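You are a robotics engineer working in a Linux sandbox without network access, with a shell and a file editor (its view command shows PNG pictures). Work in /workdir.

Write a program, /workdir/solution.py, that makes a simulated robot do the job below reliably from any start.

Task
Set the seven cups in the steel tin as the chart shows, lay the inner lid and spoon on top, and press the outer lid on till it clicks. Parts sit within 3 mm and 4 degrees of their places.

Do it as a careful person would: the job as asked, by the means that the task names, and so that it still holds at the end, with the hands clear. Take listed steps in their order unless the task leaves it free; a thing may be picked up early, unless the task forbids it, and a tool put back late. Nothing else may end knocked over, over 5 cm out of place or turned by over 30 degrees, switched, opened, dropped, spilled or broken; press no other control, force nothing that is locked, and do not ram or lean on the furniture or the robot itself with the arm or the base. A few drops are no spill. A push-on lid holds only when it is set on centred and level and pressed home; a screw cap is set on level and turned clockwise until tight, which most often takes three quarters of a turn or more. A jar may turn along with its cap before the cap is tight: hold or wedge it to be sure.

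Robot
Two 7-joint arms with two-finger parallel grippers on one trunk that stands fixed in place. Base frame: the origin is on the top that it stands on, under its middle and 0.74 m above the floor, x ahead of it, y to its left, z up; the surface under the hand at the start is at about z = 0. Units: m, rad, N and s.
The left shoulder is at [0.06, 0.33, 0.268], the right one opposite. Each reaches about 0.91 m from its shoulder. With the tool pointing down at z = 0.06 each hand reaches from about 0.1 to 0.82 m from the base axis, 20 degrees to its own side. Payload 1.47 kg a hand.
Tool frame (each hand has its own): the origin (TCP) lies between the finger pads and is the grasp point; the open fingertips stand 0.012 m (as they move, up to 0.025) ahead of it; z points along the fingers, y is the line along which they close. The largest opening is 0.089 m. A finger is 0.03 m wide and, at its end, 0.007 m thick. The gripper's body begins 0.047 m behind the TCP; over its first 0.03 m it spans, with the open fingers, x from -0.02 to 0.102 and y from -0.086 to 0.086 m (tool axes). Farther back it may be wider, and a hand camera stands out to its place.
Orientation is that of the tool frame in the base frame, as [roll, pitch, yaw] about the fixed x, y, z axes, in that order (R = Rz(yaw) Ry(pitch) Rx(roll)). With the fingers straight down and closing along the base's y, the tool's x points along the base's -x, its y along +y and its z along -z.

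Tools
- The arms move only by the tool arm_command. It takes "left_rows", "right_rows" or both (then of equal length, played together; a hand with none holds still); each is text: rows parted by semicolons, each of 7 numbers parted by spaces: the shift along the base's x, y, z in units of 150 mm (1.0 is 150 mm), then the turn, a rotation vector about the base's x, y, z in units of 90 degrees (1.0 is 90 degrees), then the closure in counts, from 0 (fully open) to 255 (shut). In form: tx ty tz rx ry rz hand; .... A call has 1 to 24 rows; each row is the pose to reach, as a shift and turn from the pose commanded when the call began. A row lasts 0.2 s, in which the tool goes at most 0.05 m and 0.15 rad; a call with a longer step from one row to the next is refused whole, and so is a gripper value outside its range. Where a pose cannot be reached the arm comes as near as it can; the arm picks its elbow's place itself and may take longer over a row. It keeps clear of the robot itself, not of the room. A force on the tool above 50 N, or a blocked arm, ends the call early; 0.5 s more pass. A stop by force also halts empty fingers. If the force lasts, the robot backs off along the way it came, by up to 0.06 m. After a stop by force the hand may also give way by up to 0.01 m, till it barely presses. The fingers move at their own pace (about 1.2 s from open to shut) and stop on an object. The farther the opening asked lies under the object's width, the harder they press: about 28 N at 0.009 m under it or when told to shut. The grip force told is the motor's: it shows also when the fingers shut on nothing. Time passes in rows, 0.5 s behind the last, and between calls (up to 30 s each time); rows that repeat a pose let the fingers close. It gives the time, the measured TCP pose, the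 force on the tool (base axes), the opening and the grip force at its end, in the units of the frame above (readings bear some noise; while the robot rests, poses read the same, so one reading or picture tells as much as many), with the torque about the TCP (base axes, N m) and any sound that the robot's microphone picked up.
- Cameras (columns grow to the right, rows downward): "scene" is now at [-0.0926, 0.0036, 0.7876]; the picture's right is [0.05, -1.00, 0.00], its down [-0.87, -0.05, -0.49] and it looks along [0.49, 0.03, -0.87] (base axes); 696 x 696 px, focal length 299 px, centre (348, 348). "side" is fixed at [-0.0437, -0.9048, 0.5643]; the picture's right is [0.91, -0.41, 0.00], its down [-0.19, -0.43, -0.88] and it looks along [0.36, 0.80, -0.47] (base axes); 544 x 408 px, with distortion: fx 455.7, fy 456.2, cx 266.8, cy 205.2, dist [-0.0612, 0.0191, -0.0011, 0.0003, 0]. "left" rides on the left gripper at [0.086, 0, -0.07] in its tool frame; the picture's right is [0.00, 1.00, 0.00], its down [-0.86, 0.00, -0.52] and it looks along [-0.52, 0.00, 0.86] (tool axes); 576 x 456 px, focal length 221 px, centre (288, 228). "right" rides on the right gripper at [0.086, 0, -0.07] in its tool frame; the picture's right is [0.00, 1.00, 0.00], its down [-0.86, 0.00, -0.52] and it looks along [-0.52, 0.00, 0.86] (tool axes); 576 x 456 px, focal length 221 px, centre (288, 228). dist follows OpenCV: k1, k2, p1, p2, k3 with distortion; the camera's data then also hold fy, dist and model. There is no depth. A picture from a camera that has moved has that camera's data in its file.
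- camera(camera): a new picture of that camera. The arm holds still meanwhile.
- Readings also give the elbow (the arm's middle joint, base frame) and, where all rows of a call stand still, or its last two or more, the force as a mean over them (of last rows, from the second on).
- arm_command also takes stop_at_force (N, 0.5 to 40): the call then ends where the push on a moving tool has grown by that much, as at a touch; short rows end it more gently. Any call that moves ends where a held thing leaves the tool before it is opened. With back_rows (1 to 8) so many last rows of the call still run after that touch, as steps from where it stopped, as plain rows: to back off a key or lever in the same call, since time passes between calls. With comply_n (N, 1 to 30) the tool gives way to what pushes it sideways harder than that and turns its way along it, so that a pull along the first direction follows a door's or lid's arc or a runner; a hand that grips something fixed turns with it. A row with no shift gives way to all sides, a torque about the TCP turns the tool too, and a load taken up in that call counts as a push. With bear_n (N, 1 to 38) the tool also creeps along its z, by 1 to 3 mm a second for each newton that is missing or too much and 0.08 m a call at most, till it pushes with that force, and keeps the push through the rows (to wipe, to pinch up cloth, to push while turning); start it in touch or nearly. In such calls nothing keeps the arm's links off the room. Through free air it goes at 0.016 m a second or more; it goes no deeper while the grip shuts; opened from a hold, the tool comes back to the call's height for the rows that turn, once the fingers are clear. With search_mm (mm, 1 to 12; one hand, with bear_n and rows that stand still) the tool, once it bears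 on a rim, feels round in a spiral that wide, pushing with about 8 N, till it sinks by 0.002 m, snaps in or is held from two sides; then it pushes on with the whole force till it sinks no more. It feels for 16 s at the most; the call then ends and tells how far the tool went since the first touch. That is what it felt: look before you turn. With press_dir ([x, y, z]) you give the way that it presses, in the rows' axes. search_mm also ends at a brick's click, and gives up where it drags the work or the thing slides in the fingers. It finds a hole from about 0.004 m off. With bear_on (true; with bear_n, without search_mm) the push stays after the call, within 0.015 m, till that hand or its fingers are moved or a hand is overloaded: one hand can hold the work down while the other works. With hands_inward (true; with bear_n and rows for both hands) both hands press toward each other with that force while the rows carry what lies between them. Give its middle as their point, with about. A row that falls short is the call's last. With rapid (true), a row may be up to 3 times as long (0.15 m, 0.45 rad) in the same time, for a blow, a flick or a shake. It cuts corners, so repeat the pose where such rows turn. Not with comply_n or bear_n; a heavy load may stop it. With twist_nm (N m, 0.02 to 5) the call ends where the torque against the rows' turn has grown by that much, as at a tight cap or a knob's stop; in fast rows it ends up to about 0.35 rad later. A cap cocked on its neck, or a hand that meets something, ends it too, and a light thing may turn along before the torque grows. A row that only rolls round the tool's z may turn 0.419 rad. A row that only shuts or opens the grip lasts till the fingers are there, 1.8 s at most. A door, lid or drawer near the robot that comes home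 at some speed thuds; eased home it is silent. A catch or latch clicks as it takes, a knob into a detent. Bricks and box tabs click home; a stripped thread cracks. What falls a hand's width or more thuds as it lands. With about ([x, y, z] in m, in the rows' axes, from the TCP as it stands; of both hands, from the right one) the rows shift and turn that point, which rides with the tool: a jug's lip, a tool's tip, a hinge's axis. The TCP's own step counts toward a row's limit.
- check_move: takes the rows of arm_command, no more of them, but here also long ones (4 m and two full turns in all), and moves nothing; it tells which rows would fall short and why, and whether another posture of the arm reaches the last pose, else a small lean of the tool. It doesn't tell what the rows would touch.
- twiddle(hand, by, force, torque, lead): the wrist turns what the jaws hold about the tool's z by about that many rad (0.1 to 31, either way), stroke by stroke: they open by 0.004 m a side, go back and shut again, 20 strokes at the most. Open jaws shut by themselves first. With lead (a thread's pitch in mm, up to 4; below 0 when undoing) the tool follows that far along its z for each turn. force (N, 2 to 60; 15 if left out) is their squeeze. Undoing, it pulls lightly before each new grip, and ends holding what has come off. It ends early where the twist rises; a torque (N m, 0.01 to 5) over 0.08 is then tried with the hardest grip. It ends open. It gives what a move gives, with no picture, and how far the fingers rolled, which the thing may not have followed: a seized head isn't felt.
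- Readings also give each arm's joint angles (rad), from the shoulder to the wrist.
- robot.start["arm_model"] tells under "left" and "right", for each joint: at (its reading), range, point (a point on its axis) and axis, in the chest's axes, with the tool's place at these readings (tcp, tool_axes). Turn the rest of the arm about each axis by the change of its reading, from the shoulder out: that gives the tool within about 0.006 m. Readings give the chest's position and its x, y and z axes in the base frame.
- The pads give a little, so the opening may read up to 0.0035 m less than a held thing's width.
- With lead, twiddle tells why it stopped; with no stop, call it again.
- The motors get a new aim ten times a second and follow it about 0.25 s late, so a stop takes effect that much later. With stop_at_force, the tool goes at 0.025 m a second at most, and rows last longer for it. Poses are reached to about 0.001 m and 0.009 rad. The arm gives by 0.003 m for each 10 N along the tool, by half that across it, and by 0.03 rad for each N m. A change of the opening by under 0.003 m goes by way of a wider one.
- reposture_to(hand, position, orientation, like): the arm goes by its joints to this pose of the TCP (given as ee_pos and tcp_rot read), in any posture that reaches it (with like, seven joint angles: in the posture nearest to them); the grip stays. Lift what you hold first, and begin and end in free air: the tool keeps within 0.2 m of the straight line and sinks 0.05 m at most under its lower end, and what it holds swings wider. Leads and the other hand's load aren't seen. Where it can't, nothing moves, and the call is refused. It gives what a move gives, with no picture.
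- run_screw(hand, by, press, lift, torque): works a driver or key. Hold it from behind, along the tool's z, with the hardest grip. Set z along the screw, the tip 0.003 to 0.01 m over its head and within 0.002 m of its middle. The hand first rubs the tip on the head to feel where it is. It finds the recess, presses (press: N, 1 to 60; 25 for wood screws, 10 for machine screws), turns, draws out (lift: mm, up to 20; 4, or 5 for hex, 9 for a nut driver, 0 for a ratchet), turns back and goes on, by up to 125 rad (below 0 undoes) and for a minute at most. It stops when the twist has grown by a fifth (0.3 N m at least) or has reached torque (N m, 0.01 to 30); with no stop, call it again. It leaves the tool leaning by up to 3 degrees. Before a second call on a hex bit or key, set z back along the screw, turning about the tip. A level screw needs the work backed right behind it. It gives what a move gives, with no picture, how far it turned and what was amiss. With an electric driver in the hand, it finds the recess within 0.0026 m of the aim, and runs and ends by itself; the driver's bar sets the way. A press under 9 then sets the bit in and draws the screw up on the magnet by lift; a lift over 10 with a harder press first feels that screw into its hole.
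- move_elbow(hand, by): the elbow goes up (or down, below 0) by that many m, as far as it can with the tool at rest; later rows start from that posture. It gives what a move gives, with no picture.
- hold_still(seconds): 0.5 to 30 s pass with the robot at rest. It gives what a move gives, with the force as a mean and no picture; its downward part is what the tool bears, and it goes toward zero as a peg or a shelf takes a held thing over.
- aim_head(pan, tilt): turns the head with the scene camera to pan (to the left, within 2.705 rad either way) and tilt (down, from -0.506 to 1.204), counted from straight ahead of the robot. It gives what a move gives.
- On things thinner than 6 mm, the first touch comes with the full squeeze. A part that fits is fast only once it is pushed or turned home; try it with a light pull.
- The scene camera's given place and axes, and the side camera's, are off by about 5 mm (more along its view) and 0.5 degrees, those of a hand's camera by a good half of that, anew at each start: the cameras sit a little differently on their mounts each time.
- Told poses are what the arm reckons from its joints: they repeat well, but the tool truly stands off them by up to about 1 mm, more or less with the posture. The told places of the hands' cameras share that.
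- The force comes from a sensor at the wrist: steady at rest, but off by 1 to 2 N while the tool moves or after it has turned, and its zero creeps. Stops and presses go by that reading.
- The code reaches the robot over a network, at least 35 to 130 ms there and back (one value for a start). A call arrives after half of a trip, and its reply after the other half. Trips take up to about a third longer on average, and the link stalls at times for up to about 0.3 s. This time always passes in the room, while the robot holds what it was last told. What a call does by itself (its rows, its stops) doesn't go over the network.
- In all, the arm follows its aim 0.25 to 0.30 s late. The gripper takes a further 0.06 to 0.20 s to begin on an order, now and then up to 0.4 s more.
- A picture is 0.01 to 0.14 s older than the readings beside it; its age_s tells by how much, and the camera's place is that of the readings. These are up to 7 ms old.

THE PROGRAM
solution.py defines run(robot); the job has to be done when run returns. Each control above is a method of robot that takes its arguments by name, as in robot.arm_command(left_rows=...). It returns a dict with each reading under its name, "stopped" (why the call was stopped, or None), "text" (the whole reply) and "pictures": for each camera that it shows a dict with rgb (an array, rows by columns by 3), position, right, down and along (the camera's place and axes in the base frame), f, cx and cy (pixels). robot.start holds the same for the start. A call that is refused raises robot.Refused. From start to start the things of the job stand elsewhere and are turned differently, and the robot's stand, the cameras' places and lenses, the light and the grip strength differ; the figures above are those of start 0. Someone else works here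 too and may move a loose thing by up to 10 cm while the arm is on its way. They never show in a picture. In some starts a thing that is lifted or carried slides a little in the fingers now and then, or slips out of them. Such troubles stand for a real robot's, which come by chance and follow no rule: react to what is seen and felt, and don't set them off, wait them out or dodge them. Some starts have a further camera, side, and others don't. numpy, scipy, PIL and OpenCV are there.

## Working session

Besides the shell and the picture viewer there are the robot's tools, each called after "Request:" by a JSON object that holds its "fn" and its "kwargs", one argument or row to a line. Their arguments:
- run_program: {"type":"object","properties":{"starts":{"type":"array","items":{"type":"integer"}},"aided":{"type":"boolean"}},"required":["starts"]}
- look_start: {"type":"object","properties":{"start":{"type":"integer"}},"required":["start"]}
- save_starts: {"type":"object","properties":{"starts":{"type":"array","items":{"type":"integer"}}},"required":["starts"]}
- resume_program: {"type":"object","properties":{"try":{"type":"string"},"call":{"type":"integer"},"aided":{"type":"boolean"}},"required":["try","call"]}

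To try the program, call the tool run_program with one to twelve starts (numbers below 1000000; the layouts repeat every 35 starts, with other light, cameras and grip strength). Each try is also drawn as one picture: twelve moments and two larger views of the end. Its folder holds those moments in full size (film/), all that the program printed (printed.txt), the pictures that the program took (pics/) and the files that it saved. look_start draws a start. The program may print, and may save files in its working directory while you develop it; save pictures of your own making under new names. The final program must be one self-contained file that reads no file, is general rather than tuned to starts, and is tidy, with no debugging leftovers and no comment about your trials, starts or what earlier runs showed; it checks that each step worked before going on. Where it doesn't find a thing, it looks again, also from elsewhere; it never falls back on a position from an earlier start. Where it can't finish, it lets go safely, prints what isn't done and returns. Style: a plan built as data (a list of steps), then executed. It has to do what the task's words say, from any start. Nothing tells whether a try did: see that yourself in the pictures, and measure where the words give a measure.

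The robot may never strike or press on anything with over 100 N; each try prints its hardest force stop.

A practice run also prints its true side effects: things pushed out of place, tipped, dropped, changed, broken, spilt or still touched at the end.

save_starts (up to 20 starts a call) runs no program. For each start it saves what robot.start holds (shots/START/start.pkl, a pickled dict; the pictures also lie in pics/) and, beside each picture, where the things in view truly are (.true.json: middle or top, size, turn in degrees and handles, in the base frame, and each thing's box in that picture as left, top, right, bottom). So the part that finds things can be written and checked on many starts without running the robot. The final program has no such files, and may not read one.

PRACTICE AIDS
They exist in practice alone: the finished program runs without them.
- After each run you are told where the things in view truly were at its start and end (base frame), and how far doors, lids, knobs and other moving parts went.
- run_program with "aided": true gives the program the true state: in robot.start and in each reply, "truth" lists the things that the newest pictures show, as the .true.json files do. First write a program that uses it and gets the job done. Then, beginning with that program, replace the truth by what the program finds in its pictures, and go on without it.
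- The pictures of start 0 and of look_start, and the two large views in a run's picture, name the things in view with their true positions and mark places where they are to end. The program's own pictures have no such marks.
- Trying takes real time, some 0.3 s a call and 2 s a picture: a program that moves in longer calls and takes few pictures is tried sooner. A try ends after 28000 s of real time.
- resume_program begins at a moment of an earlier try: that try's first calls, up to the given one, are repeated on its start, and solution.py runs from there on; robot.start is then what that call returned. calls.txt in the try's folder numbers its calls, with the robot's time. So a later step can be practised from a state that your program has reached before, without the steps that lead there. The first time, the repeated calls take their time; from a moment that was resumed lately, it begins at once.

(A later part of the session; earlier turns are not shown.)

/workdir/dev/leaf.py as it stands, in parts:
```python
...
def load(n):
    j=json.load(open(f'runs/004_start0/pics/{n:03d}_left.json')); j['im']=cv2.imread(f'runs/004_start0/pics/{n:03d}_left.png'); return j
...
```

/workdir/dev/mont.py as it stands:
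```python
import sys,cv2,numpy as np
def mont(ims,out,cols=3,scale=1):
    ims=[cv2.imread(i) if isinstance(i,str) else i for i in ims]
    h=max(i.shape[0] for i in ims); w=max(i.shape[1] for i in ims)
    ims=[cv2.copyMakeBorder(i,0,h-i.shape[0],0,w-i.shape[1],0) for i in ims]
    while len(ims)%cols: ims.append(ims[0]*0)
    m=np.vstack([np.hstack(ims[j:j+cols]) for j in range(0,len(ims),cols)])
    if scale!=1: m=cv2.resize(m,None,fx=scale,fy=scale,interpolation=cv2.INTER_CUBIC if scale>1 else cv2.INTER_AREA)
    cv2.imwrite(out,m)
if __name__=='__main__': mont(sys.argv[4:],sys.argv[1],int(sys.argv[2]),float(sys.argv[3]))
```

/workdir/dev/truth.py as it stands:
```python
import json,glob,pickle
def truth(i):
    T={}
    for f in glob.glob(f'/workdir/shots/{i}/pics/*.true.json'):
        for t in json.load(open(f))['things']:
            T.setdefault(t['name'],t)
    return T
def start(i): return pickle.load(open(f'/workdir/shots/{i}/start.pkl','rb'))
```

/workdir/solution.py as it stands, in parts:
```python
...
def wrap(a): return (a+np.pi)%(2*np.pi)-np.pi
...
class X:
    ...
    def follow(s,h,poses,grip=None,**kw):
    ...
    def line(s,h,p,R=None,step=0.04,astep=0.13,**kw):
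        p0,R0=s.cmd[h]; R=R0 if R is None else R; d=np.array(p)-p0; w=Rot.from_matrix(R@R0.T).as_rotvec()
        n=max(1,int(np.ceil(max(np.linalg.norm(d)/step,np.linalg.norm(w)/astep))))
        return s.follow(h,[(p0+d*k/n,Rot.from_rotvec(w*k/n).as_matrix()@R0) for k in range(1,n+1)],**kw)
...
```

View /workdir/view/a.png

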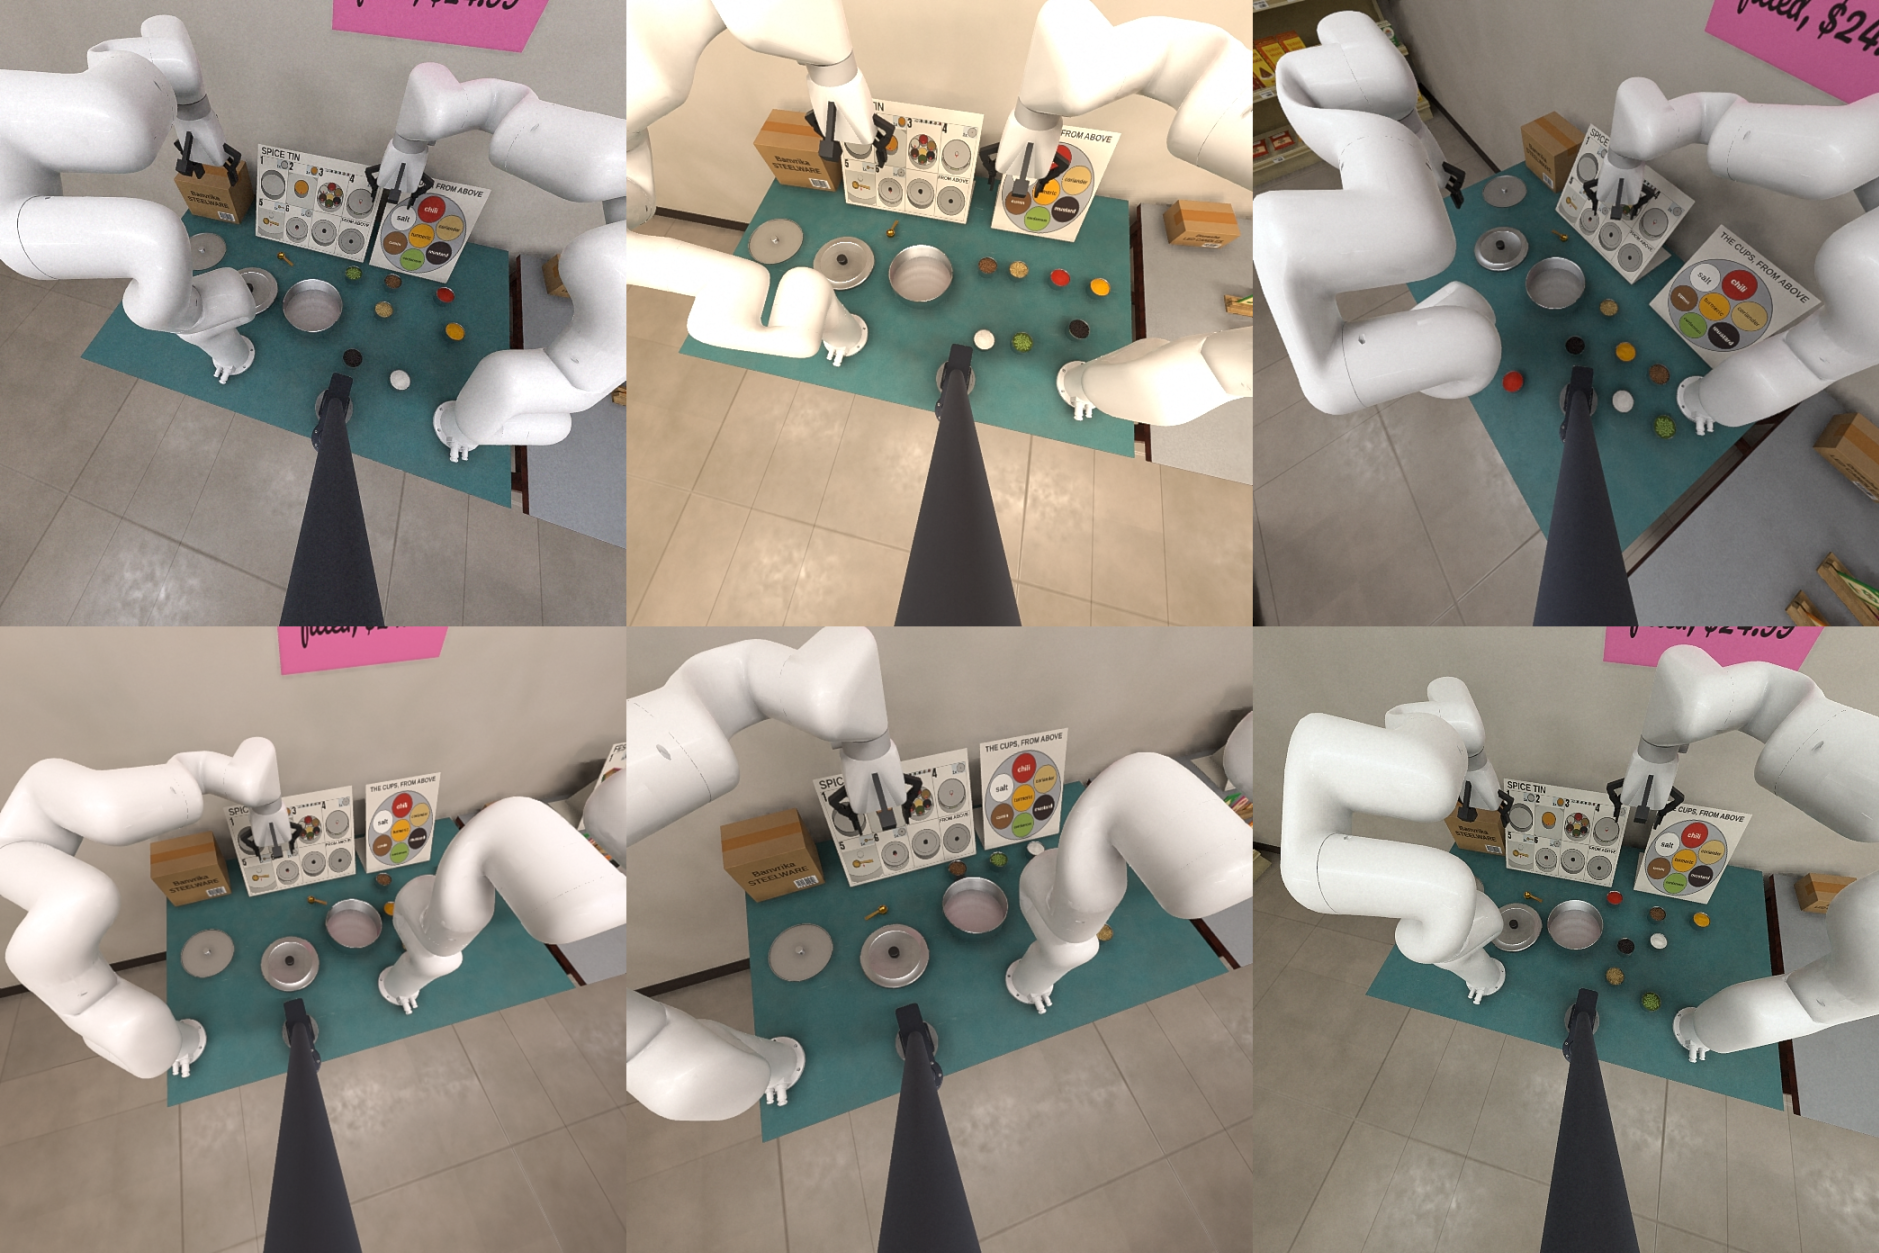

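```bash
cd /workdir/dev/src; cat > 5_job.py <<'E'

# ---------------------------------------------------------------- the job

ALL_YAWS = np.radians(np.arange(0, 360, 7.5))
LEANS = (0.15, -0.15, 0.3, -0.3, 0.45, -0.45, 0.6, -0.6, 0.75)
SLACK = 0.018           # how much wider than a part the fingers come down round it


class Job:
    def __init__(self, robot):
        self.rig = Rig(robot)
        self.table = Table()
        self.parked = set()
        self.load = None        # (part, hold) in the working hand
        self.hand = None        # the working hand
        self.up = 0.0           # direction in the tin that is up on the chart
        self.mounts = {}
        self.packed = []

    # -- getting about

    def route(self, hand, goal, then=None):
        """A clear way to the goal that the arm can follow (and on to then), or None."""
        start = self.rig.pose(hand)
        a, b = to_polar(hand, start), to_polar(hand, goal)
        z = max(a[2], b[2])
        vias = sorted(product((0.25, 0.33, 0.42), np.radians(np.arange(-90, 91, 15))), key=lambda via: sum(
            np.linalg.norm(BASES[hand] + via[0] * unit(via[1]) - end[:2]) for end in (start, goal)))
        stations = [[a, b]] + [[a, np.r_[via, z, a[3], 0], np.r_[via, z, b[3], 0], b] for via in vias]

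        def gaps(poses):
            but = self.load[:1] if self.load else ()
            return self.table.clearance(hand, poses, self.rig.opening[hand] or 0.057, but, self.load)

        needed = min(0.009, gaps(np.array([start, goal])).min() - 0.003)
        paths = (sweep(hand, way) for way in stations)
        clear = (path for path in paths if in_reach(hand, path[2:]).all() and gaps(path).min() > needed)
        for path in islice(clear, 3):
            whole = path if then is None else np.vstack([path, line(goal, then, 0.03)])
            if self.rig.can_follow(hand, whole):
                return path
        return None

    def travel(self, hand, goal):
        path = self.route(hand, goal)
        if path is None:
            raise Setback(f"no clear way for the {hand} hand")
        self.parked.discard(hand)
        self.rig.follow(hand, path)

    def visit(self, hand, polar):
        """Go to this polar pose if there is ample room; tell whether the hand is there."""
        goal = from_polar(hand, polar)
        roomy = self.table.clearance(hand, goal, WIDE_OPEN) > 0.025
        path = self.route(hand, goal) if roomy else None
        if path is not None:
            self.parked.discard(hand)
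            self.rig.follow(hand, path)
        return path is not None

    def park(self, hand):
        if hand in self.parked:
            return
        side = 1 if hand == "left" else -1
        for reach, bearing, z in ((0.36, 1.2, 0.22), (0.3, 1.2, 0.22), (0.3, 0.5, 0.25),
                                  (0.26, 0, 0.36), (0.26, -0.35, 0.36)):
            if self.visit(hand, (reach, side * bearing, z, 0, 0)):
                self.rig.untwist(hand, self.rig.pose(hand))
                self.parked.add(hand)
                return
        raise Setback(f"no room to park the {hand} hand")

    def work_with(self, hand):
        self.park("left" if hand == "right" else "right")
        self.hand = hand

    def rise(self, z):
        pose = self.rig.pose(self.hand)
        if pose[2] < z:
            self.rig.move(self.hand, raised(pose, z), 0.015)

    # -- choosing hand and grip

    def place_of(self, step):
        x, y = step.offset @ unit(np.array([self.up, self.up + np.pi / 2])) + self.table.feet["tin"][:2]
        return np.array([x, y, step.height])

    def holds(self, hand, part, foot, hold, yaws, lean, but):
        """(cost, pose) of the ways to hold the part at that place, the best first."""
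        poses = grip_poses(foot, hold, yaws, lean)
        approach = np.stack([raised(poses, z) for z in np.linspace(poses[0, 2], HOVER_Z, 6)])
        slack = 0.006 if foot[2] > 0.002 else SLACK
        gap = self.table.clearance(hand, approach, SHAPES[part].width + slack, but).min(0)
        reach, _, _, roll, _ = to_polar(hand, poses).T
        usable = in_reach(hand, approach).all(0) & (gap > 0.002) & (np.abs(roll) < 2.65)
        cost = 2 * abs(lean) + reach + 0.02 * roll**4 + 60 * np.clip(0.02 - gap, 0, None)
        return [(cost[k], poses[k]) for k in np.argsort(cost) if usable[k]]

    def final_moves(self, step, foot):
        """(cost, hand, hold, picks, puts) for taking the part from foot to its place."""
        pairs = [(ALL_YAWS, ALL_YAWS)]
        if step.part == "spoon":
            pairs = [([self.table.spoon_yaw + flip], [self.up - np.pi / 2 + flip]) for flip in (0, np.pi)]
        elif any(step.offset):
            pairs = [(ALL_YAWS, self.up + np.arctan2(*step.offset[::-1]) + np.array([0, np.pi]))]
        moves = []
        for hand, (pick_yaws, put_yaws) in product(BASES, pairs):
            picks = self.holds(hand, step.part, foot, step.hold, pick_yaws, 0, [step.part])
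            puts = self.holds(hand, step.part, self.place_of(step), step.hold, put_yaws, 0,
                              [step.part, *self.packed])
            if picks and puts:
                moves.append((picks[0][0] + puts[0][0] + 0.3 * (hand != self.hand), hand, step.hold, picks, puts))
        return sorted(moves, key=lambda move: move[0])

    def relay_moves(self, part, spot):
        """The same for taking the part to a free spot, with a leaning hand if need be."""
        hold = SHAPES[part].hold
        yaws = self.table.spoon_yaw + np.array([0, np.pi]) if part == "spoon" else ALL_YAWS
        moves = []
        for hand, lean in product(BASES, (0, *LEANS)):
            picks = self.holds(hand, part, self.table.feet[part], hold, yaws, lean, [part])
            puts = picks and self.holds(hand, part, spot, hold, ALL_YAWS, lean, [part])
            if puts:
                moves.append((picks[0][0] + puts[0][0], hand, hold, picks, puts))
        return sorted(moves, key=lambda move: move[0])

    def reachable(self, hand, holds):
        """The best of these holds that the arm says it can come to, or None."""
        tried = []
        for _, pose in holds:
            if all(abs(wrap(pose[3] - yaw)) > 0.35 for yaw in tried):
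                if self.route(hand, raised(pose, HOVER_Z), pose) is not None:
                    return pose
                tried.append(pose[3])
        return None

    def choose(self, step):
        """(hold, pick, put, spot): spot is where the part goes first if it cannot go straight."""
        unable = set()
        for _, hand, hold, picks, puts in self.final_moves(step, self.table.feet[step.part]):
            self.work_with(hand)
            put = self.reachable(hand, puts)
            pick = None if put is None else self.reachable(hand, picks)
            if pick is not None:
                return hold, pick, put, None
            if put is None and step.part != "spoon":
                unable.add(hand)
        spots = (spot for spot in self.table.free_spots(step.part)
                 if any(hand not in unable and 0.26 < np.linalg.norm(spot[:2] - BASES[hand]) < 0.6
                        for _, hand, *_ in self.final_moves(step, spot)))
        for spot in islice(spots, 3):
            for _, hand, hold, picks, puts in self.relay_moves(step.part, spot):
                self.work_with(hand)
                pick = self.reachable(hand, picks)
                put = None if pick is None else self.reachable(hand, puts)
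                if put is not None:
                    return hold, pick, put, spot
        raise Setback(f"no hand can take the {step.part} to its place")

    # -- handling

    def pick(self, part, hold, pose):
        hand, rig, shape = self.hand, self.rig, SHAPES[part]
        rig.opening[hand] = shape.width + SLACK
        planned, flip = self.table.feet[part].copy(), pose[3] - self.table.spoon_yaw
        self.travel(hand, raised(pose, HOVER_Z))
        for z in (planned[2] + shape.top + 0.04, None):
            self.measure(self.look(hand), part)
            foot = self.table.feet[part]
            yaw = self.table.spoon_yaw + flip if part == "spoon" else pose[3]
            if np.linalg.norm(foot - planned) > 0.012 or abs(wrap(yaw - pose[3])) > 0.25:
                raise Setback(f"the {part} is not where it was")
            grip = grip_poses(foot, hold, [yaw], pose[4])[0]
            if z:
                rig.move(hand, raised(grip, z + 0.02), 0.02)
                rig.move(hand, raised(grip, z), 0.01)
        if rig.feel(hand, grip):
            raise Setback(f"the fingers met something beside the {part}")
        rig.set_opening(hand, 0)
        if abs(rig.width(hand) - shape.width) > 0.004:
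            raise Setback(f"the fingers did not close on the {part}")
        self.load = (part, grip[2] - foot[2])
        self.grasp = tool_axes(rig.pose(hand)).T @ (foot - rig.pose(hand)[:3])
        self.look(hand)
        rig.move(hand, rig.pose(hand) + [0, 0, 0.01, 0, 0], 0.005)
        self.rise(CARRY_Z + self.load[1])
        self.held(self.look(hand))

    def release(self, foot):
        part, _ = self.load
        self.rig.move(self.hand, self.rig.pose(self.hand) + [0, 0, 0.001, 0, 0])
        self.rig.set_opening(self.hand, SHAPES[part].width + 0.007)
        self.load = None
        self.table.feet[part] = foot
        self.rise(HOVER_Z)

    def set_down(self, pose, spot):
        """Stand the load on the table."""
        self.travel(self.hand, raised(pose, CARRY_Z + self.load[1]))
        self.rig.move(self.hand, raised(pose, pose[2] + 0.05))
        self.rig.feel(self.hand, raised(pose, pose[2] + 0.008))
        self.rig.feel(self.hand, pose - [0, 0, 0.005, 0, 0])
        part, _ = self.load
        self.release(spot)
        self.measure(self.look(self.hand), part)

    def aim(self, step):
        """The pose at the present height that has the load right over its place, and the load's height."""
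        view = self.look(self.hand)
        foot, yaw = self.held(view)
        if "lid" not in step.part:
            self.measure(view, "tin")
        pose = self.rig.pose(self.hand)
        pose[:2] += (self.place_of(step) - foot)[:2]
        pose[3] += 0 if yaw is None else wrap(self.up - np.pi / 2 - yaw)
        pose[4] = 0
        return pose, foot[2]

    def lower(self, step, pose):
        """Bring the load to its place and down till it touches."""
        hand, rig = self.hand, self.rig
        self.travel(hand, raised(pose, CARRY_Z + step.hold))
        for _ in range(4):
            pose, height = self.aim(step)
            miss = np.linalg.norm(pose[:2] - rig.pose(hand)[:2])
            if miss > 0.02:
                raise Setback("the tin is not where it was")
            rig.move(hand, pose)
            if miss < 0.003:
                break
        entry = SHAPES["tin"].rim if "lid" in step.part else 0.044
        touched = rig.feel(hand, raised(pose, pose[2] - height + entry + 0.004))
        if not touched:
            pose, height = self.aim(step)
            rig.move(hand, pose - [0, 0, 0.002, 0, 0])
            touched = rig.feel(hand, raised(pose, pose[2] - height + step.height - 0.005))
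        gap = rig.pose(hand)[2] - (pose[2] - height) - step.height
        print("   gap", round(gap * 1000, 1), touched)
        if not touched or gap > (0.012 if step.part in SPICES else 0.004):
            raise Setback(f"the {step.part} did not go down into its place")

    def press_home(self):
        for options in ({}, {"search_mm": 4}):
            self.rig.stay(self.hand, rows=8, bear_n=30, **options)
            if self.rig.state.get("heard"):
                return
        raise Setback("the outer lid did not click")

    def pack(self, step):
        """One try at a step; tell whether the part is in its place."""
        hold, pick, put, spot = self.choose(step)
        print("  ", step.part, self.hand, pick.round(3), put.round(3), spot)
        if spot is None and "lid" in step.part:
            self.travel(self.hand, raised(put, HOVER_Z))
            self.measure(self.look(self.hand), "tin")
        self.pick(step.part, hold, pick)
        if spot is not None:
            self.set_down(put, spot)
            return False
        self.lower(step, put)
        if step.part == "outer lid":
            self.press_home()
        self.release(self.place_of(step))
        view = self.look(self.hand)
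        self.measure(view, step.part)
        self.packed.append(step.part)
        return True

    def recover(self):
        """Get the hand up and empty after a setback."""
        if self.load and self.rig.width(self.hand) < SHAPES[self.load[0]].width - 0.008:
            self.load = None
        if self.load:
            part, hold = self.load
            self.rise(CARRY_Z + hold)
            lean = self.rig.pose(self.hand)[4]
            for spot in self.table.free_spots(part):
                pose = self.reachable(self.hand, self.holds(self.hand, part, spot, hold, ALL_YAWS, lean, [part]))
                if pose is not None:
                    return self.set_down(pose, spot)
        else:
            if self.rig.opening[self.hand] == 0:
                self.rig.set_opening(self.hand, self.rig.width(self.hand) + 0.007)
            self.rise(HOVER_Z)
            self.look(self.hand)
            self.look("scene")

    # -- getting ready

    def draw_in(self):
        for hand in BASES:
            polar = to_polar(hand, self.rig.pose(hand))
            polar[[0, 2]] = min(polar[0], 0.32), 0.3
            self.rig.move(hand, from_polar(hand, polar))
        for hand in BASES:
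            polar = to_polar(hand, self.rig.pose(hand))
            self.look(hand)
            self.rig.untwist(hand, from_polar(hand, [0.3, polar[1], 0.3, 0, 0]))

    def survey(self):
        self.draw_in()
        self.find_stands(self.look("scene"))
        for hand in BASES:
            self.park(hand)
            self.look(hand)
        self.find_stands(self.look("scene"))
        for hand, bearing in product(("right", "left"), (0.4, -0.3, 1.2, -1.4)):
            if len(self.table.feet) < len(SHAPES):
                self.work_with(hand)
                if self.visit(hand, (0.3, bearing, 0.25, 0, 0)):
                    self.look(hand)

    def calibrate(self, hand):
        self.work_with(hand)
        self.rig.opening[hand] = WIDE_OPEN
        reach, bearing, *_ = to_polar(hand, np.r_[self.table.feet["tin"], 0, 0])
        views = [self.look(hand) for roll in (-2.1, -0.7, 0.7, 2.1)
                 if self.visit(hand, (np.clip(reach, 0.235, 0.68), bearing, HOVER_Z + 0.01, roll, 0))]
        print("   calibration views", hand, len(views))


def make_plan(centre, ring):
    """The steps in the leaflet's order. ring lists the outer cups from the top, anticlockwise."""
    plan = [Step(centre, (0, 0), 0.004, CUP.hold)]
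    for k in (0, 2, 4, 1, 3, 5):
        plan.append(Step(ring[k], tuple(RING * unit(k * np.pi / 3)), 0.004, BRIM_HOLD if k % 2 else CUP.hold))
    return plan + [Step("inner lid", (0, 0), 0.040, SHAPES["inner lid"].hold),
                   Step("spoon", (-0.0495, 0.0225), 0.043, SHAPES["spoon"].hold),
                   Step("outer lid", (0, 0), 0.053, SHAPES["outer lid"].hold)]


def run(robot):
    job = Job(robot)
    job.survey()
    for hand in BASES:
        job.calibrate(hand)
    for step in make_plan(*job.chart):
        for _ in range(6):
            try:
                if job.pack(step):
                    break
            except Setback as setback:
                print(f"{job.rig.state['time_s']} {step.part}: {setback}")
                job.recover()
        else:
            print("not done:", step.part)
            return
    job.park(job.hand)
E
cat > ../aided.py <<'E'

# ======== development only ========
import pickle, time
np.set_printoptions(precision=4, suppress=True, linewidth=170)
NAMES={'steel spice tin':'tin','inner lid':'inner lid','outer lid':'outer lid','brass spoon':'spoon','mustard seed cup':'mustard',**{s+' cup':s for s in SPICES}}
_n=[0]
def _foot(t):
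    f=np.array([*t['centre'][:2],t['foot_top_z'][0]])
    if t['name']=='brass spoon': f[:2]-=0.0225*unit(np.radians(t['yaw']))
    return f
def _look(self,camera):
    self.rig.state=self.rig.robot.hold_still(seconds=0.5)
    r=dict(self.rig.robot.camera(camera=camera)); r['state']={k:v for k,v in self.rig.state.items() if k not in('pictures','text')}
    import inspect
    r['load']=self.load; r['where']=inspect.stack()[1].function; r['packed']=list(self.packed); r['grasp']=getattr(self,'grasp',None); r['up']=self.up
    pickle.dump(r,open(f"shot_{_n[0]:03d}.pkl",'wb')); _n[0]+=1
    for t in r['truth']:
        n=NAMES.get(t['name'])
        if n and not(self.load and self.load[0]==n):
            f=_foot(t)
            if n in self.table.feet and (np.linalg.norm(f-self.table.feet[n])>0.004 or t['tilt']>2): print('   MOVED',_n[0]-1,n,self.table.feet[n],f,t['tilt'],self.rig.state['time_s'])
            self.table.feet[n]=f
            if n=='spoon': self.table.spoon_yaw=np.radians(t['yaw'])
    return r
def _stands(self,r):
    self.known=getattr(self,'known',{})
    for t in list(self.rig.robot.start['truth'])+list(r['truth']):
        back=np.radians(t['yaw']+90); foot=np.array(t['centre'][:2])-unit(back)*(t['size'][1]/2+0.008)
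        if t['name'] in('spice chart','leaflet'): self.known[t['name']]=Stand(foot,back,t['size'][0]+.016,0.275,BOARD_LEAN)
        if t['name']=='steelware carton': self.known[t['name']]=Stand(foot,back,t['size'][0]+.016,0.17)
        if t['name']=='leaflet': self.known['wall']=Stand(foot+0.19*unit(back),back,5,5)
        if t['name']=='spice chart': self.up=back
    self.table.stands=list(self.known.values())
    self.chart=('turmeric',['chili','salt','cumin','cardamom','mustard','coriander'])
def _measure(self,r,part):
    if not any(NAMES.get(t['name'])==part for t in r['truth']): raise Setback(f'{part} not seen')
    if r['where']=='pack' and part!='tin': print('   result',part,((self.table.feet[part]-self.table.feet['tin'])[:2]@unit(np.array([self.up,self.up+np.pi/2])).T*1000).round(1),self.table.feet[part][2],self.rig.state['time_s'])
def _held(self,r):
    part,hold=self.load; h=self.hand
    t=[t for t in r['truth'] if NAMES.get(t['name'])==part]
    if not t or self.rig.width(h)<SHAPES[part].width-0.008: raise Setback('lost')
    t=t[0]; f=_foot(t); p=self.rig.pose(h); d=tool_axes(p).T@(f-p[:3])-self.grasp
    if np.linalg.norm(d)>0.002 or t['tilt']>1: print('   SLID',_n[0]-1,part,(d*1000).round(1),t['tilt'],self.rig.width(h))
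    else: f=p[:3]+tool_axes(p)@self.grasp
    return f,(np.radians(t['yaw']) if part=='spoon' else None)
Job.look,Job.find_stands,Job.measure,Job.held=_look,_stands,_measure,_held
_cf=Rig.can_follow
def _can(self,hand,path):
    ok=_cf(self,hand,path)
    if not ok: print('      no',hand,to_polar(hand,path[-1]).round(2))
    return ok
Rig.can_follow=_can
E
cd /workdir; cat dev/src/*.py dev/aided.py > solution.py; python -c "import solution"
```

```text
(no output)
```

Request:
{"fn": "run_program", "kwargs": {
  "starts": [0],
  "aided": true
}}

```text
start 0: the program crashed; ended at 284 s after 284 calls; force stops 0; side effects: none; picture: runs/011_start0/film.png
truly, at the start (base frame, m): steel spice tin middle [0.206, -0.064, 0.032], turned -94.0 degrees; turmeric cup middle [0.383, -0.373, 0.018], turned 72.0 degrees; chili cup middle [0.27, -0.463, 0.018], turned 83.0 degrees; coriander cup middle [0.387, -0.115, 0.018], turned -74.0 degrees; mustard seed cup middle [0.395, -0.282, 0.018], turned -111.0 degrees; cardamom cup middle [0.252, -0.282, 0.018], turned -81.0 degrees; cumin cup middle [0.391, -0.485, 0.018], turned 17.0 degrees; salt cup middle [0.126, -0.221, 0.018], turned -51.0 degrees; inner lid middle [0.405, 0.454, 0.01], turned -62.0 degrees; brass spoon middle [0.403, 0.152, 0.007], turned -80.0 degrees; outer lid middle [0.233, 0.213, 0.018], turned -88.0 degrees; spice chart middle [0.596, -0.324, 0.133], turned -85.0 degrees; leaflet middle [0.609, 0.055, 0.133], turned -90.0 degrees
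truly, at the end (base frame, m): steel spice tin middle [0.206, -0.064, 0.032], turned -94.0 degrees; turmeric cup middle [0.206, -0.065, 0.022], turned -175.0 degrees; chili cup middle [0.266, -0.059, 0.022], turned 119.0 degrees; coriander cup middle [0.387, -0.115, 0.018], turned -74.0 degrees; mustard seed cup middle [0.181, -0.118, 0.022], turned -53.0 degrees; cardamom cup middle [0.252, -0.282, 0.018], turned -81.0 degrees; cumin cup middle [0.174, -0.016, 0.022], turned 166.0 degrees; salt cup middle [0.126, -0.225, 0.018], turned -58.0 degrees; inner lid middle [0.405, 0.454, 0.01], turned -62.0 degrees; brass spoon middle [0.403, 0.152, 0.007], turned -80.0 degrees; outer lid middle [0.233, 0.213, 0.018], turned -88.0 degrees; spice chart middle [0.596, -0.324, 0.133], turned -85.0 degrees

      no left [ 0.55 -1.45  0.04  2.36  0.15]
      no left [ 0.56 -1.45  0.04  1.19  0.15]
      no left [ 0.56 -1.45  0.04  1.19  0.15]
      no left [ 0.56 -1.45  0.04  1.19  0.15]
      no left [ 0.55 -1.45  0.04 -2.6   0.15]
      no left [ 0.55 -1.45  0.04 -2.6   0.15]
      no left [ 0.55 -1.45  0.04 -2.6   0.15]
      no left [ 0.55 -1.45  0.04  0.14 -0.3 ]
      no left [ 0.55 -1.45  0.04  0.14 -0.3 ]
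      no left [ 0.55 -1.45  0.04  0.14 -0.3 ]
      no left [ 0.55 -1.46  0.04  0.15 -0.3 ]
      no left [ 0.55 -1.46  0.04  0.15 -0.3 ]
      no left [ 0.55 -1.46  0.04  0.15 -0.3 ]
   salt left [ 0.131 -0.22   0.042  3.403 -0.3  ] [ 0.13  -0.224  0.042  3.272 -0.3  ] [ 0.125 -0.225 -0.   ]
282.9 salt: the left hand fell short
Traceback (most recent call last):
  File "solution.py", line 663, in run
    if job.pack(step):
       ~~~~~~~~^^^^^^
  File "solution.py", line 581, in pack
    self.set_down(put, spot)
    ~~~~~~~~~~~~~^^^^^^^^^^^
  File "solution.py", line 527, in set_down
    self.release(spot)
    ~~~~~~~~~~~~^^^^^^
  File "solution.py", line 518, in release
    self.rise(HOVER_Z)
    ~~~~~~~~~^^^^^^^^^
  File "solution.py", line 403, in rise
    self.rig.move(self.hand, raised(pose, z), 0.015)
    ~~~~~~~~~~~~~^^^^^^^^^^^^^^^^^^^^^^^^^^^^^^^^^^^
  File "solution.py", line 294, in move
    self.follow(hand, line(self.pose(hand), goal, pace))
    ~~~~~~~~~~~^^^^^^^^^^^^^^^^^^^^^^^^^^^^^^^^^^^^^^^^^
  File "solution.py", line 291, in follow
    raise Setback(f"the {hand} hand fell short")
<run_path>.Setback: the left hand fell short

During handling of the above exception, another exception occurred:

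Traceback (most recent call last):
  File "solution.py", line 667, in run
    job.recover()
    ~~~~~~~~~~~^^
  File "solution.py", line 607, in recover
    self.rise(HOVER_Z)
    ~~~~~~~~~^^^^^^^^^
  File "solution.py", line 403, in rise
    self.rig.move(self.hand, raised(pose, z), 0.015)
    ~~~~~~~~~~~~~^^^^^^^^^^^^^^^^^^^^^^^^^^^^^^^^^^^
  File "solution.py", line 294, in move
    self.follow(hand, line(self.pose(hand), goal, pace))
    ~~~~~~~~~~~^^^^^^^^^^^^^^^^^^^^^^^^^^^^^^^^^^^^^^^^^
  File "solution.py", line 291, in follow
    raise Setback(f"the {hand} hand fell short")
<run_path>.Setback: the left hand fell short
```

```bash
cd /workdir; cut -c1-150 runs/011_start0/printed.txt | uniq -c | head -70
```

```text
      1    calibration views left 4
      1    calibration views right 4
      1    turmeric right [ 0.383 -0.373  0.038  5.367  0.   ] [ 0.206 -0.064  0.042  1.047  0.   ] None
      1    gap -0.2 True
      1    result turmeric [-0.1 -1. ] 0.004 121.7
      1    chili right [ 0.27  -0.463  0.038  5.76   0.   ] [ 0.265 -0.059  0.042  0.087  0.   ] None
      1    gap 0.0 True
      1    result chili [60.2 -0.2] 0.004 159.4
      1    cumin right [ 0.391 -0.485  0.038  5.89   0.   ] [ 0.172 -0.015  0.042  2.182  0.   ] None
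      1    gap -0.0 True
      1    result cumin [-27.7  50.6] 0.004 198.4
      1    mustard right [ 0.395 -0.282  0.038  0.131  0.   ] [ 0.181 -0.118  0.042  1.134  0.   ] None
      1    gap 0.1 True
      1    result mustard [-29.6 -51.6] 0.004 235.9
      3       no left [ 0.55 -1.45  0.05  1.71  0.  ]
      3       no left [ 0.55 -1.45  0.05  0.14  0.  ]
      3       no left [ 0.55 -1.45  0.05 -1.56  0.  ]
      3       no left [ 0.55 -1.45  0.05  2.11  0.  ]
      3       no left [ 0.55 -1.45  0.05  2.5   0.  ]
      3       no left [ 0.55 -1.45  0.04  1.71  0.  ]
      3       no left [ 0.55 -1.45  0.04  0.14  0.  ]
      3       no left [ 0.55 -1.45  0.04 -1.56  0.  ]
      3       no left [ 0.55 -1.45  0.04  2.11  0.  ]
      3       no left [ 0.55 -1.45  0.04  2.5   0.  ]
      3       no left [ 0.55 -1.45  0.04  0.27 -0.15]
      3       no left [ 0.55 -1.45  0.04 -1.56 -0.15]
      3       no left [ 0.56 -1.45  0.04 -1.96 -0.15]
      3       no left [ 0.55 -1.45  0.04  1.58  0.15]
      3       no left [ 0.55 -1.45  0.04  1.97  0.15]
      3       no left [ 0.55 -1.45  0.04  2.36  0.15]
      3       no left [ 0.56 -1.45  0.04  1.19  0.15]
      3       no left [ 0.55 -1.45  0.04 -2.6   0.15]
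      3       no left [ 0.55 -1.45  0.04  0.14 -0.3 ]
      3       no left [ 0.55 -1.46  0.04  0.15 -0.3 ]
      1    salt left [ 0.131 -0.22   0.042  3.403 -0.3  ] [ 0.13  -0.224  0.042  3.272 -0.3  ] [ 0.125 -0.225 -0.   ]
      1 282.9 salt: the left hand fell short
      1 Traceback (most recent call last):
      1   File "solution.py", line 663, in run
      1     if job.pack(step):
      1        ~~~~~~~~^^^^^^
      1   File "solution.py", line 581, in pack
      1     self.set_down(put, spot)
      1     ~~~~~~~~~~~~~^^^^^^^^^^^
      1   File "solution.py", line 527, in set_down
      1     self.release(spot)
      1     ~~~~~~~~~~~~^^^^^^
      1   File "solution.py", line 518, in release
      1     self.rise(HOVER_Z)
      1     ~~~~~~~~~^^^^^^^^^
      1   File "solution.py", line 403, in rise
      1     self.rig.move(self.hand, raised(pose, z), 0.015)
      1     ~~~~~~~~~~~~~^^^^^^^^^^^^^^^^^^^^^^^^^^^^^^^^^^^
      1   File "solution.py", line 294, in move
      1     self.follow(hand, line(self.pose(hand), goal, pace))
      1     ~~~~~~~~~~~^^^^^^^^^^^^^^^^^^^^^^^^^^^^^^^^^^^^^^^^^
      1   File "solution.py", line 291, in follow
      1     raise Setback(f"the {hand} hand fell short")
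      1 <run_path>.Setback: the left hand fell short
      1 
      1 During handling of the above exception, another exception occurred:
      1 
      1 Traceback (most recent call last):
      1   File "<frozen runpy>", line 203, in _run_module_as_main
      1   File "<frozen runpy>", line 88, in _run_code
      1   File "solution.py", line 667, in run
      1     job.recover()
      1     ~~~~~~~~~~~^^
      1   File "solution.py", line 607, in recover
```

View /workdir/runs/011_start0/film.png

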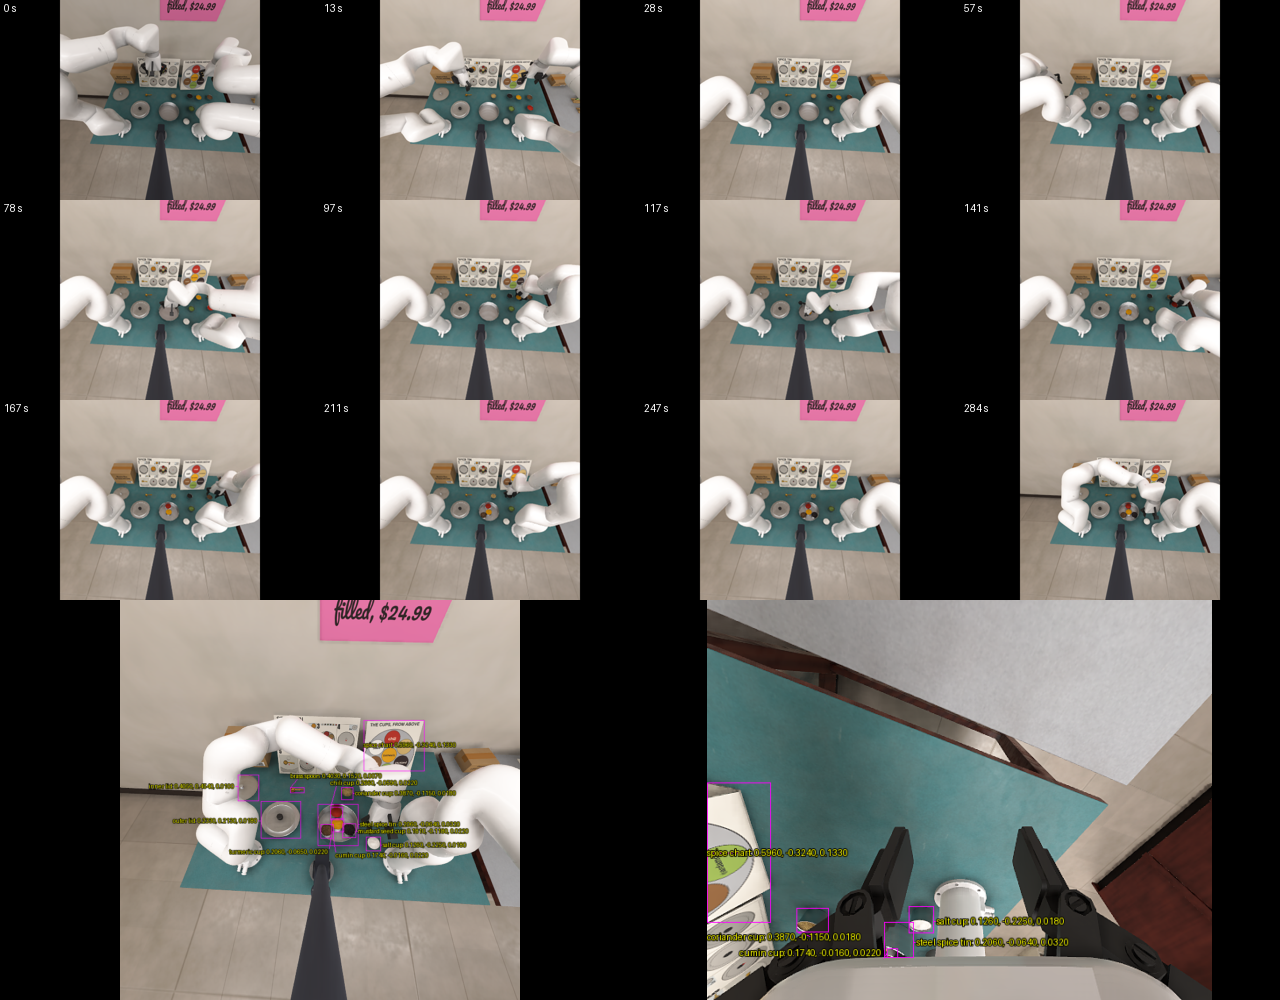

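```bash
cd /workdir/dev/src; python - <<'E'
import re
g=open('2_geom.py').read()
a=g.index('def raised'); b=g.index('def to_polar')
g=g[:a]+'''def at_height(poses, z):
    result = poses.copy()
    result[..., 2] = z
    return result


'''+g[b:]
g=g.replace('''    """Poses that hold an upright part; a leaning finger keeps its lowest corner as high."""
    poses = np.array([(*foot, yaw, lean) for yaw in yaws])
    poses[:, 2] += hold - 0.018 + 0.015 * abs(np.sin(lean))
''','''    """Poses that hold an upright part; a leaning hand turns about the ends of its pads."""
    poses = np.array([(*foot, yaw, lean) for yaw in yaws])
    poses[:, 2] += hold - 0.018
''')
g=g.replace('''        bearing, lean, _ = arm_angles(hand, poses)
        elbow =''','''        other_arm = np.linalg.norm(points[..., :2] - BASES[OTHER[hand]], axis=-1) - 0.095
        gap = np.minimum(gap, (np.maximum(other_arm, 0.15 - points[..., 2]) - balls[:, 3]).min(-1))
        bearing, lean, _ = arm_angles(hand, poses)
        elbow =''')
g=g.replace('SHOULDER_Z, UPPER','OTHER = {"left": "right", "right": "left"}\nSHOULDER_Z, UPPER',1)
open('2_geom.py','w').write(g)
j=open('5_job.py').read()
j=j.replace('raised(','at_height(')
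j=j.replace('''        side = 1 if hand == "left" else -1
        for reach, bearing, z in ((0.36, 1.2, 0.22), (0.3, 1.2, 0.22), (0.3, 0.5, 0.25),
                                  (0.26, 0, 0.36), (0.26, -0.35, 0.36)):
            if self.visit(hand, (reach, side * bearing, z, 0, 0)):''','''        for reach, bearing, z in PARKING[hand]:
            if self.visit(hand, (reach, bearing, z, 0, 0)):''')
j=j.replace('''self.park("left" if hand == "right" else "right")''','self.park(OTHER[hand])')
j=j.replace('''SLACK = 0.018 ''','''PARKING = {"left": ((0.36, 1.2, 0.22), (0.3, 1.9, 0.22), (0.26, 0, 0.36), (0.26, -0.35, 0.36)),
           "right": ((0.34, -2.0, 0.22), (0.3, -1.2, 0.22), (0.26, 0, 0.36), (0.26, 0.35, 0.36))}
SLACK = 0.018 ''')
j=j.replace('LEANS = (0.15,','LEANS = (0, 0.15,')
j=j.replace('''        for hand, (pick_yaws, put_yaws) in product(BASES, pairs):
            picks = self.holds(hand, step.part, foot, step.hold, pick_yaws, 0, [step.part])
            puts = self.holds(hand, step.part, self.place_of(step), step.hold, put_yaws, 0,
                              [step.part, *self.packed])
            if picks and puts:
                moves.append((picks[0][0] + puts[0][0] + 0.3 * (hand != self.hand), hand, step.hold, picks, puts))
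''','''        for hand, lean, (pick_yaws, put_yaws) in product(BASES, leans, pairs):
            puts = self.holds(hand, step.part, self.place_of(step), step.hold, put_yaws, lean,
                              [step.part, *self.packed])
            picks = puts and self.holds(hand, step.part, foot, step.hold, pick_yaws, lean, [step.part])
            if picks:
                moves.append((picks[0][0] + puts[0][0] + 0.3 * (hand != self.hand), hand, step.hold, picks, puts))
''')
j=j.replace('def final_moves(self, step, foot):','def final_moves(self, step, foot, leans):')
j=j.replace('product(BASES, (0, *LEANS)):','product(BASES, LEANS if part in SPICES else LEANS[:3]):')
a=j.index('    def choose'); b=j.index('    # -- handling')
j=j[:a]+'''    def choose(self, step):
        """(hold, pick, put, spot): spot is where the part goes first if it cannot go straight."""
        for leans in (LEANS[:1], LEANS[1:3]):
            unable = set()
            for _, hand, hold, picks, puts in self.final_moves(step, self.table.feet[step.part], leans):
                self.work_with(hand)
                put = self.reachable(hand, puts)
                pick = None if put is None else self.reachable(hand, picks)
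                if pick is not None:
                    return hold, pick, put, None
                if put is None:
                    unable.add(hand)
            spots = (spot for spot in self.table.free_spots(step.part)[:60]
                     if any(hand not in unable and np.linalg.norm(spot[:2] - BASES[hand]) < 0.64
                            for _, hand, *_ in self.final_moves(step, spot, leans)))
            for spot in islice(spots, 3):
                for _, hand, hold, picks, puts in self.relay_moves(step.part, spot):
                    self.work_with(hand)
                    pick = self.reachable(hand, picks)
                    put = None if pick is None else self.reachable(hand, puts)
                    if put is not None:
                        return hold, pick, put, spot
        raise Setback(f"no hand can take the {step.part} to its place")

'''+j[b:]
j=j.replace('''        pose[4] = 0
''','''        pose[4] = lean
''').replace('def aim(self, step):','def aim(self, step, lean):').replace('self.aim(step)','self.aim(step, pose[4])')
j=j.replace("self.load = (part, grip[2] - foot[2])","self.load = (part, hold)")
open('5_job.py','w').write(j)
g=open('2_geom.py').read()
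g=g.replace('''        outside = np.linalg.norm(grid[:, :2] - self.feet["tin"][:2], axis=1) > SHAPES["tin"].radius
        spots = grid[outside & (self.distance(grid, [part]) > radius + 0.025)] * [1, 1, 0]
''','''        shunned = [(self.feet["tin"][:2], 0.1), ((0, 0), 0.18), *((base, 0.24) for base in BASES.values())]
        for middle, least in shunned:
            grid = grid[np.linalg.norm(grid[:, :2] - middle, axis=1) > least]
        spots = grid[self.distance(grid, [part]) > radius + 0.025] * [1, 1, 0]
''')
open('2_geom.py','w').write(g)
E
cd /workdir; cat > dev/plan_test.py <<'E'
import sys; sys.path.insert(0,'/workdir/dev'); sys.path.insert(0,'/workdir')
from truth import *
from solution import *
import solution as S, time
class R:
    Refused=Exception
for i in map(int,sys.argv[1:]) if sys.argv[1:] else range(35):
    r=R(); r.start=dict(start(i)); T=truth(i); r.start['truth']=list(T.values())
    j=Job(r); 
    if 'spice chart' not in T: r.start['truth'].append(dict(name='spice chart',centre=[.61,T['leaflet']['centre'][1]-.4,0],size=[.27,.193],yaw=-90))
    j.find_stands({'truth':[]})
    for t in T.values():
        n=NAMES.get(t['name'])
        if n: j.table.feet[n]=S._foot(t)
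        if n=='spoon': j.table.spoon_yaw=np.radians(t['yaw'])
    j.work_with=lambda h: setattr(j,'hand',h); j.reachable=lambda h,holds: holds[0][1]
    out=f'{i:2d} '; t0=time.time()
    for st in make_plan(*j.chart):
        for k in range(3):
            try: hold,pick,put,spot=j.choose(st)
            except Setback as e: out+=f' {st.part}:FAIL'; break
            g=j.table.clearance(j.hand,pick,SHAPES[st.part].width+SLACK,[st.part])
            out+=f" {st.part[:4]}:{j.hand[0]}"+(f"{pick[4]:+.2f}" if pick[4] else '')+(f'({g*1000:.0f})' if g<.012 else '')+('>' if spot is not None else '')
            if spot is None: j.table.feet[st.part]=j.place_of(st); j.packed.append(st.part); break
            j.table.feet[st.part]=spot
        if st.part=='spoon': j.table.spoon_yaw=j.up-np.pi/2
    print(out,f'{time.time()-t0:.1f}s')
E
cat dev/src/*.py dev/aided.py > solution.py; python dev/plan_test.py
```

```text
 0  turm:r chil:r cumi:r must:r salt:r+0.45(9)> salt:r card:l cori:l inne:l spoo:l oute:r 0.4s
 1  turm:l chil:l cumi:r must:r salt:r+0.45> salt:r card:r cori:r+0.15> cori:r inne:l spoo:r oute:r 0.6s
 2  turm:r chil:l cumi:r must:r> must:l salt:r card:r cori:r+0.45> cori:r inne:l spoo:r(5) oute:r 1.0s
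 3  turm:r chil:r+0.30> chil:r cumi:r must:r salt:r card:r cori:r+0.45> cori:r inne:l spoo:l(11) oute:l+0.15> oute:l 0.7s
 4  turm:l chil:r cumi:r must:r+0.30> must:r salt:l card:l cori:l inne:l spoo:l oute:r 0.4s
 5  turm:r chil:r cumi:r must:l(8) salt:l card:l cori:r inne:l spoo:l oute:l 0.1s
 6  turm:r chil:r cumi:r must:r> must:l salt:r card:r+0.15> card:l cori:r+0.45> cori:r inne:r spoo:l oute:r 0.9s
 7  turm:r chil:r cumi:r must:r salt:r card:r+0.45> card:r cori:l(2) inne:l spoo:l oute:r 0.3s
 8  turm:r chil:r+0.30> chil:r cumi:r must:r salt:l card:r+0.45> card:r cori:r inne:l spoon:FAIL oute:l 0.6s
 9  turm:r chil:r+0.15> chil:r cumi:r must:r salt:r card:r+0.30> card:r cori:r+0.45> cori:r inne:l spoo:l(12) oute:r 0.9s
10  turm:r chil:r+0.15> chil:r cumi:r must:r salt:r card:r cori:l inne:l spoo:r(4) oute:l 0.4s
11  turm:r chil:r+0.45> chil:r cumi:r must:r salt:r+0.30> salt:r card:r cori:l inne:l spoo:l-0.15(8) oute:r 0.6s
12  turm:r chil:r cumi:r must:r salt:r card:l+0.15(6) cori:l inne:l spoo:l(7) oute:r 0.1s
13  turm:r chil:r cumi:r+0.45> cumi:r must:r salt:r card:l cori:l inne:l spoo:l oute:l 0.2s
14  turm:r chil:r+0.30> chil:r cumi:r must:r> must:l salt:r card:r> card:l cori:r inne:r spoo:l oute:r 0.7s
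15  turm:r chil:r cumi:l must:r salt:r card:r cori:r+0.60> cori:r inne:l spoo:l oute:r 0.2s
16  turm:r+0.45> turm:r chil:r cumi:r must:r salt:r card:r cori:r inne:l spoo:l oute:r 0.2s
17  turm:r chil:r cumi:r must:r salt:l card:l cori:l inne:l spoo:l oute:l 0.1s
18  turm:r chil:r cumi:r must:r+0.30> must:r salt:r card:l cori:l inne:l spoo:l> spoo:r oute:l 0.2s
19  turm:r chil:l+0.30> chil:l cumi:r+0.45> cumi:r must:r salt:l(7) card:r+0.45> card:r cori:r inne:l spoo:l oute:l 0.5s
20  turm:r chil:r cumi:r must:r+0.30> must:r salt:r card:r cori:l inne:l spoo:l oute:l 0.2s
21  turm:r chil:r cumi:r+0.45(8)> cumi:r must:r salt:r+0.45> salt:r card:r cori:r inne:l spoo:r oute:r 0.3s
22  turm:r chil:r cumi:r must:r+0.45> must:l salt:r+0.15> salt:r card:r cori:r inne:l+0.15 spoo:l oute:l 0.4s
23  turm:l chil:l cumi:l must:l salt:l card:r cori:r inne:l spoo:l oute:r 0.1s
24  turm:r chil:r+0.30> chil:r cumi:r must:r salt:r card:r cori:r+0.30> cori:r inne:l spoo:l oute:l 0.4s
25  turm:r chil:r cumi:r+0.45> cumi:r must:r salt:r card:r+0.45> card:r cori:l inne:l spoo:l oute:l 0.3s
26  turm:r chil:r cumi:r must:r+0.15> must:r salt:r card:l cori:r inne:l spoo:l oute:r 0.2s
27  turm:r chil:r cumi:r must:r salt:r card:r+0.30> card:r cori:r inne:l spoo:r> spoo:r oute:l 0.3s
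28  turm:l chil:r cumi:r+0.15> cumi:r mustard:FAIL salt:r card:r> card:l cori:r> cori:l-0.15 inne:l spoo:l-0.15(6) oute:l 1.3s
29  turm:l(4) chil:l cumi:l must:l salt:l card:r+0.45> card:r cori:r inne:l spoo:l oute:r 0.2s
30  turm:r+0.30> turm:r chil:l cumi:r must:r salt:r card:r+0.45> card:r cori:r inne:l+0.15 spoo:l oute:l 0.4s
31  turm:r chil:r cumi:r must:l salt:r+0.30> salt:r card:r+0.15> card:r coriander:FAIL inne:l+0.15 spoon:FAIL oute:l 0.4s
32  turm:r chil:r cumi:l(11) must:l salt:l(3) card:l cori:r+0.15> cori:r inne:l spoo:l(8) oute:l 0.3s
33  turm:r chil:r cumi:r must:l salt:l card:r+0.45> card:r cori:r(3) inne:l spoo:l oute:r 0.3s
34  turm:r chil:r cumi:r must:r salt:r+0.30> salt:r card:r+0.30> card:r cori:r inne:l spoo:r(4) oute:r 0.5s
```

```bash
cd /workdir; python - <<'E'
import pickle,cv2,sys
sys.path.insert(0,'dev')
from mont import mont
import numpy as np
ims=[]
for f in ('runs/008_start0/shot_sp_b.pkl','runs/007_start0/shot_turm_b.pkl'):
    r=pickle.load(open(f,'rb')); im=list(r['pictures'].values())[0]['rgb'][...,::-1]
    ims.append(cv2.resize((255*(im[170:400,120:460]/255.)**.5).astype('u1'),None,fx=2.5,fy=2.5,interpolation=cv2.INTER_CUBIC))
mont(ims,'view/a.png',2)
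E
```

```text
(no output)
```

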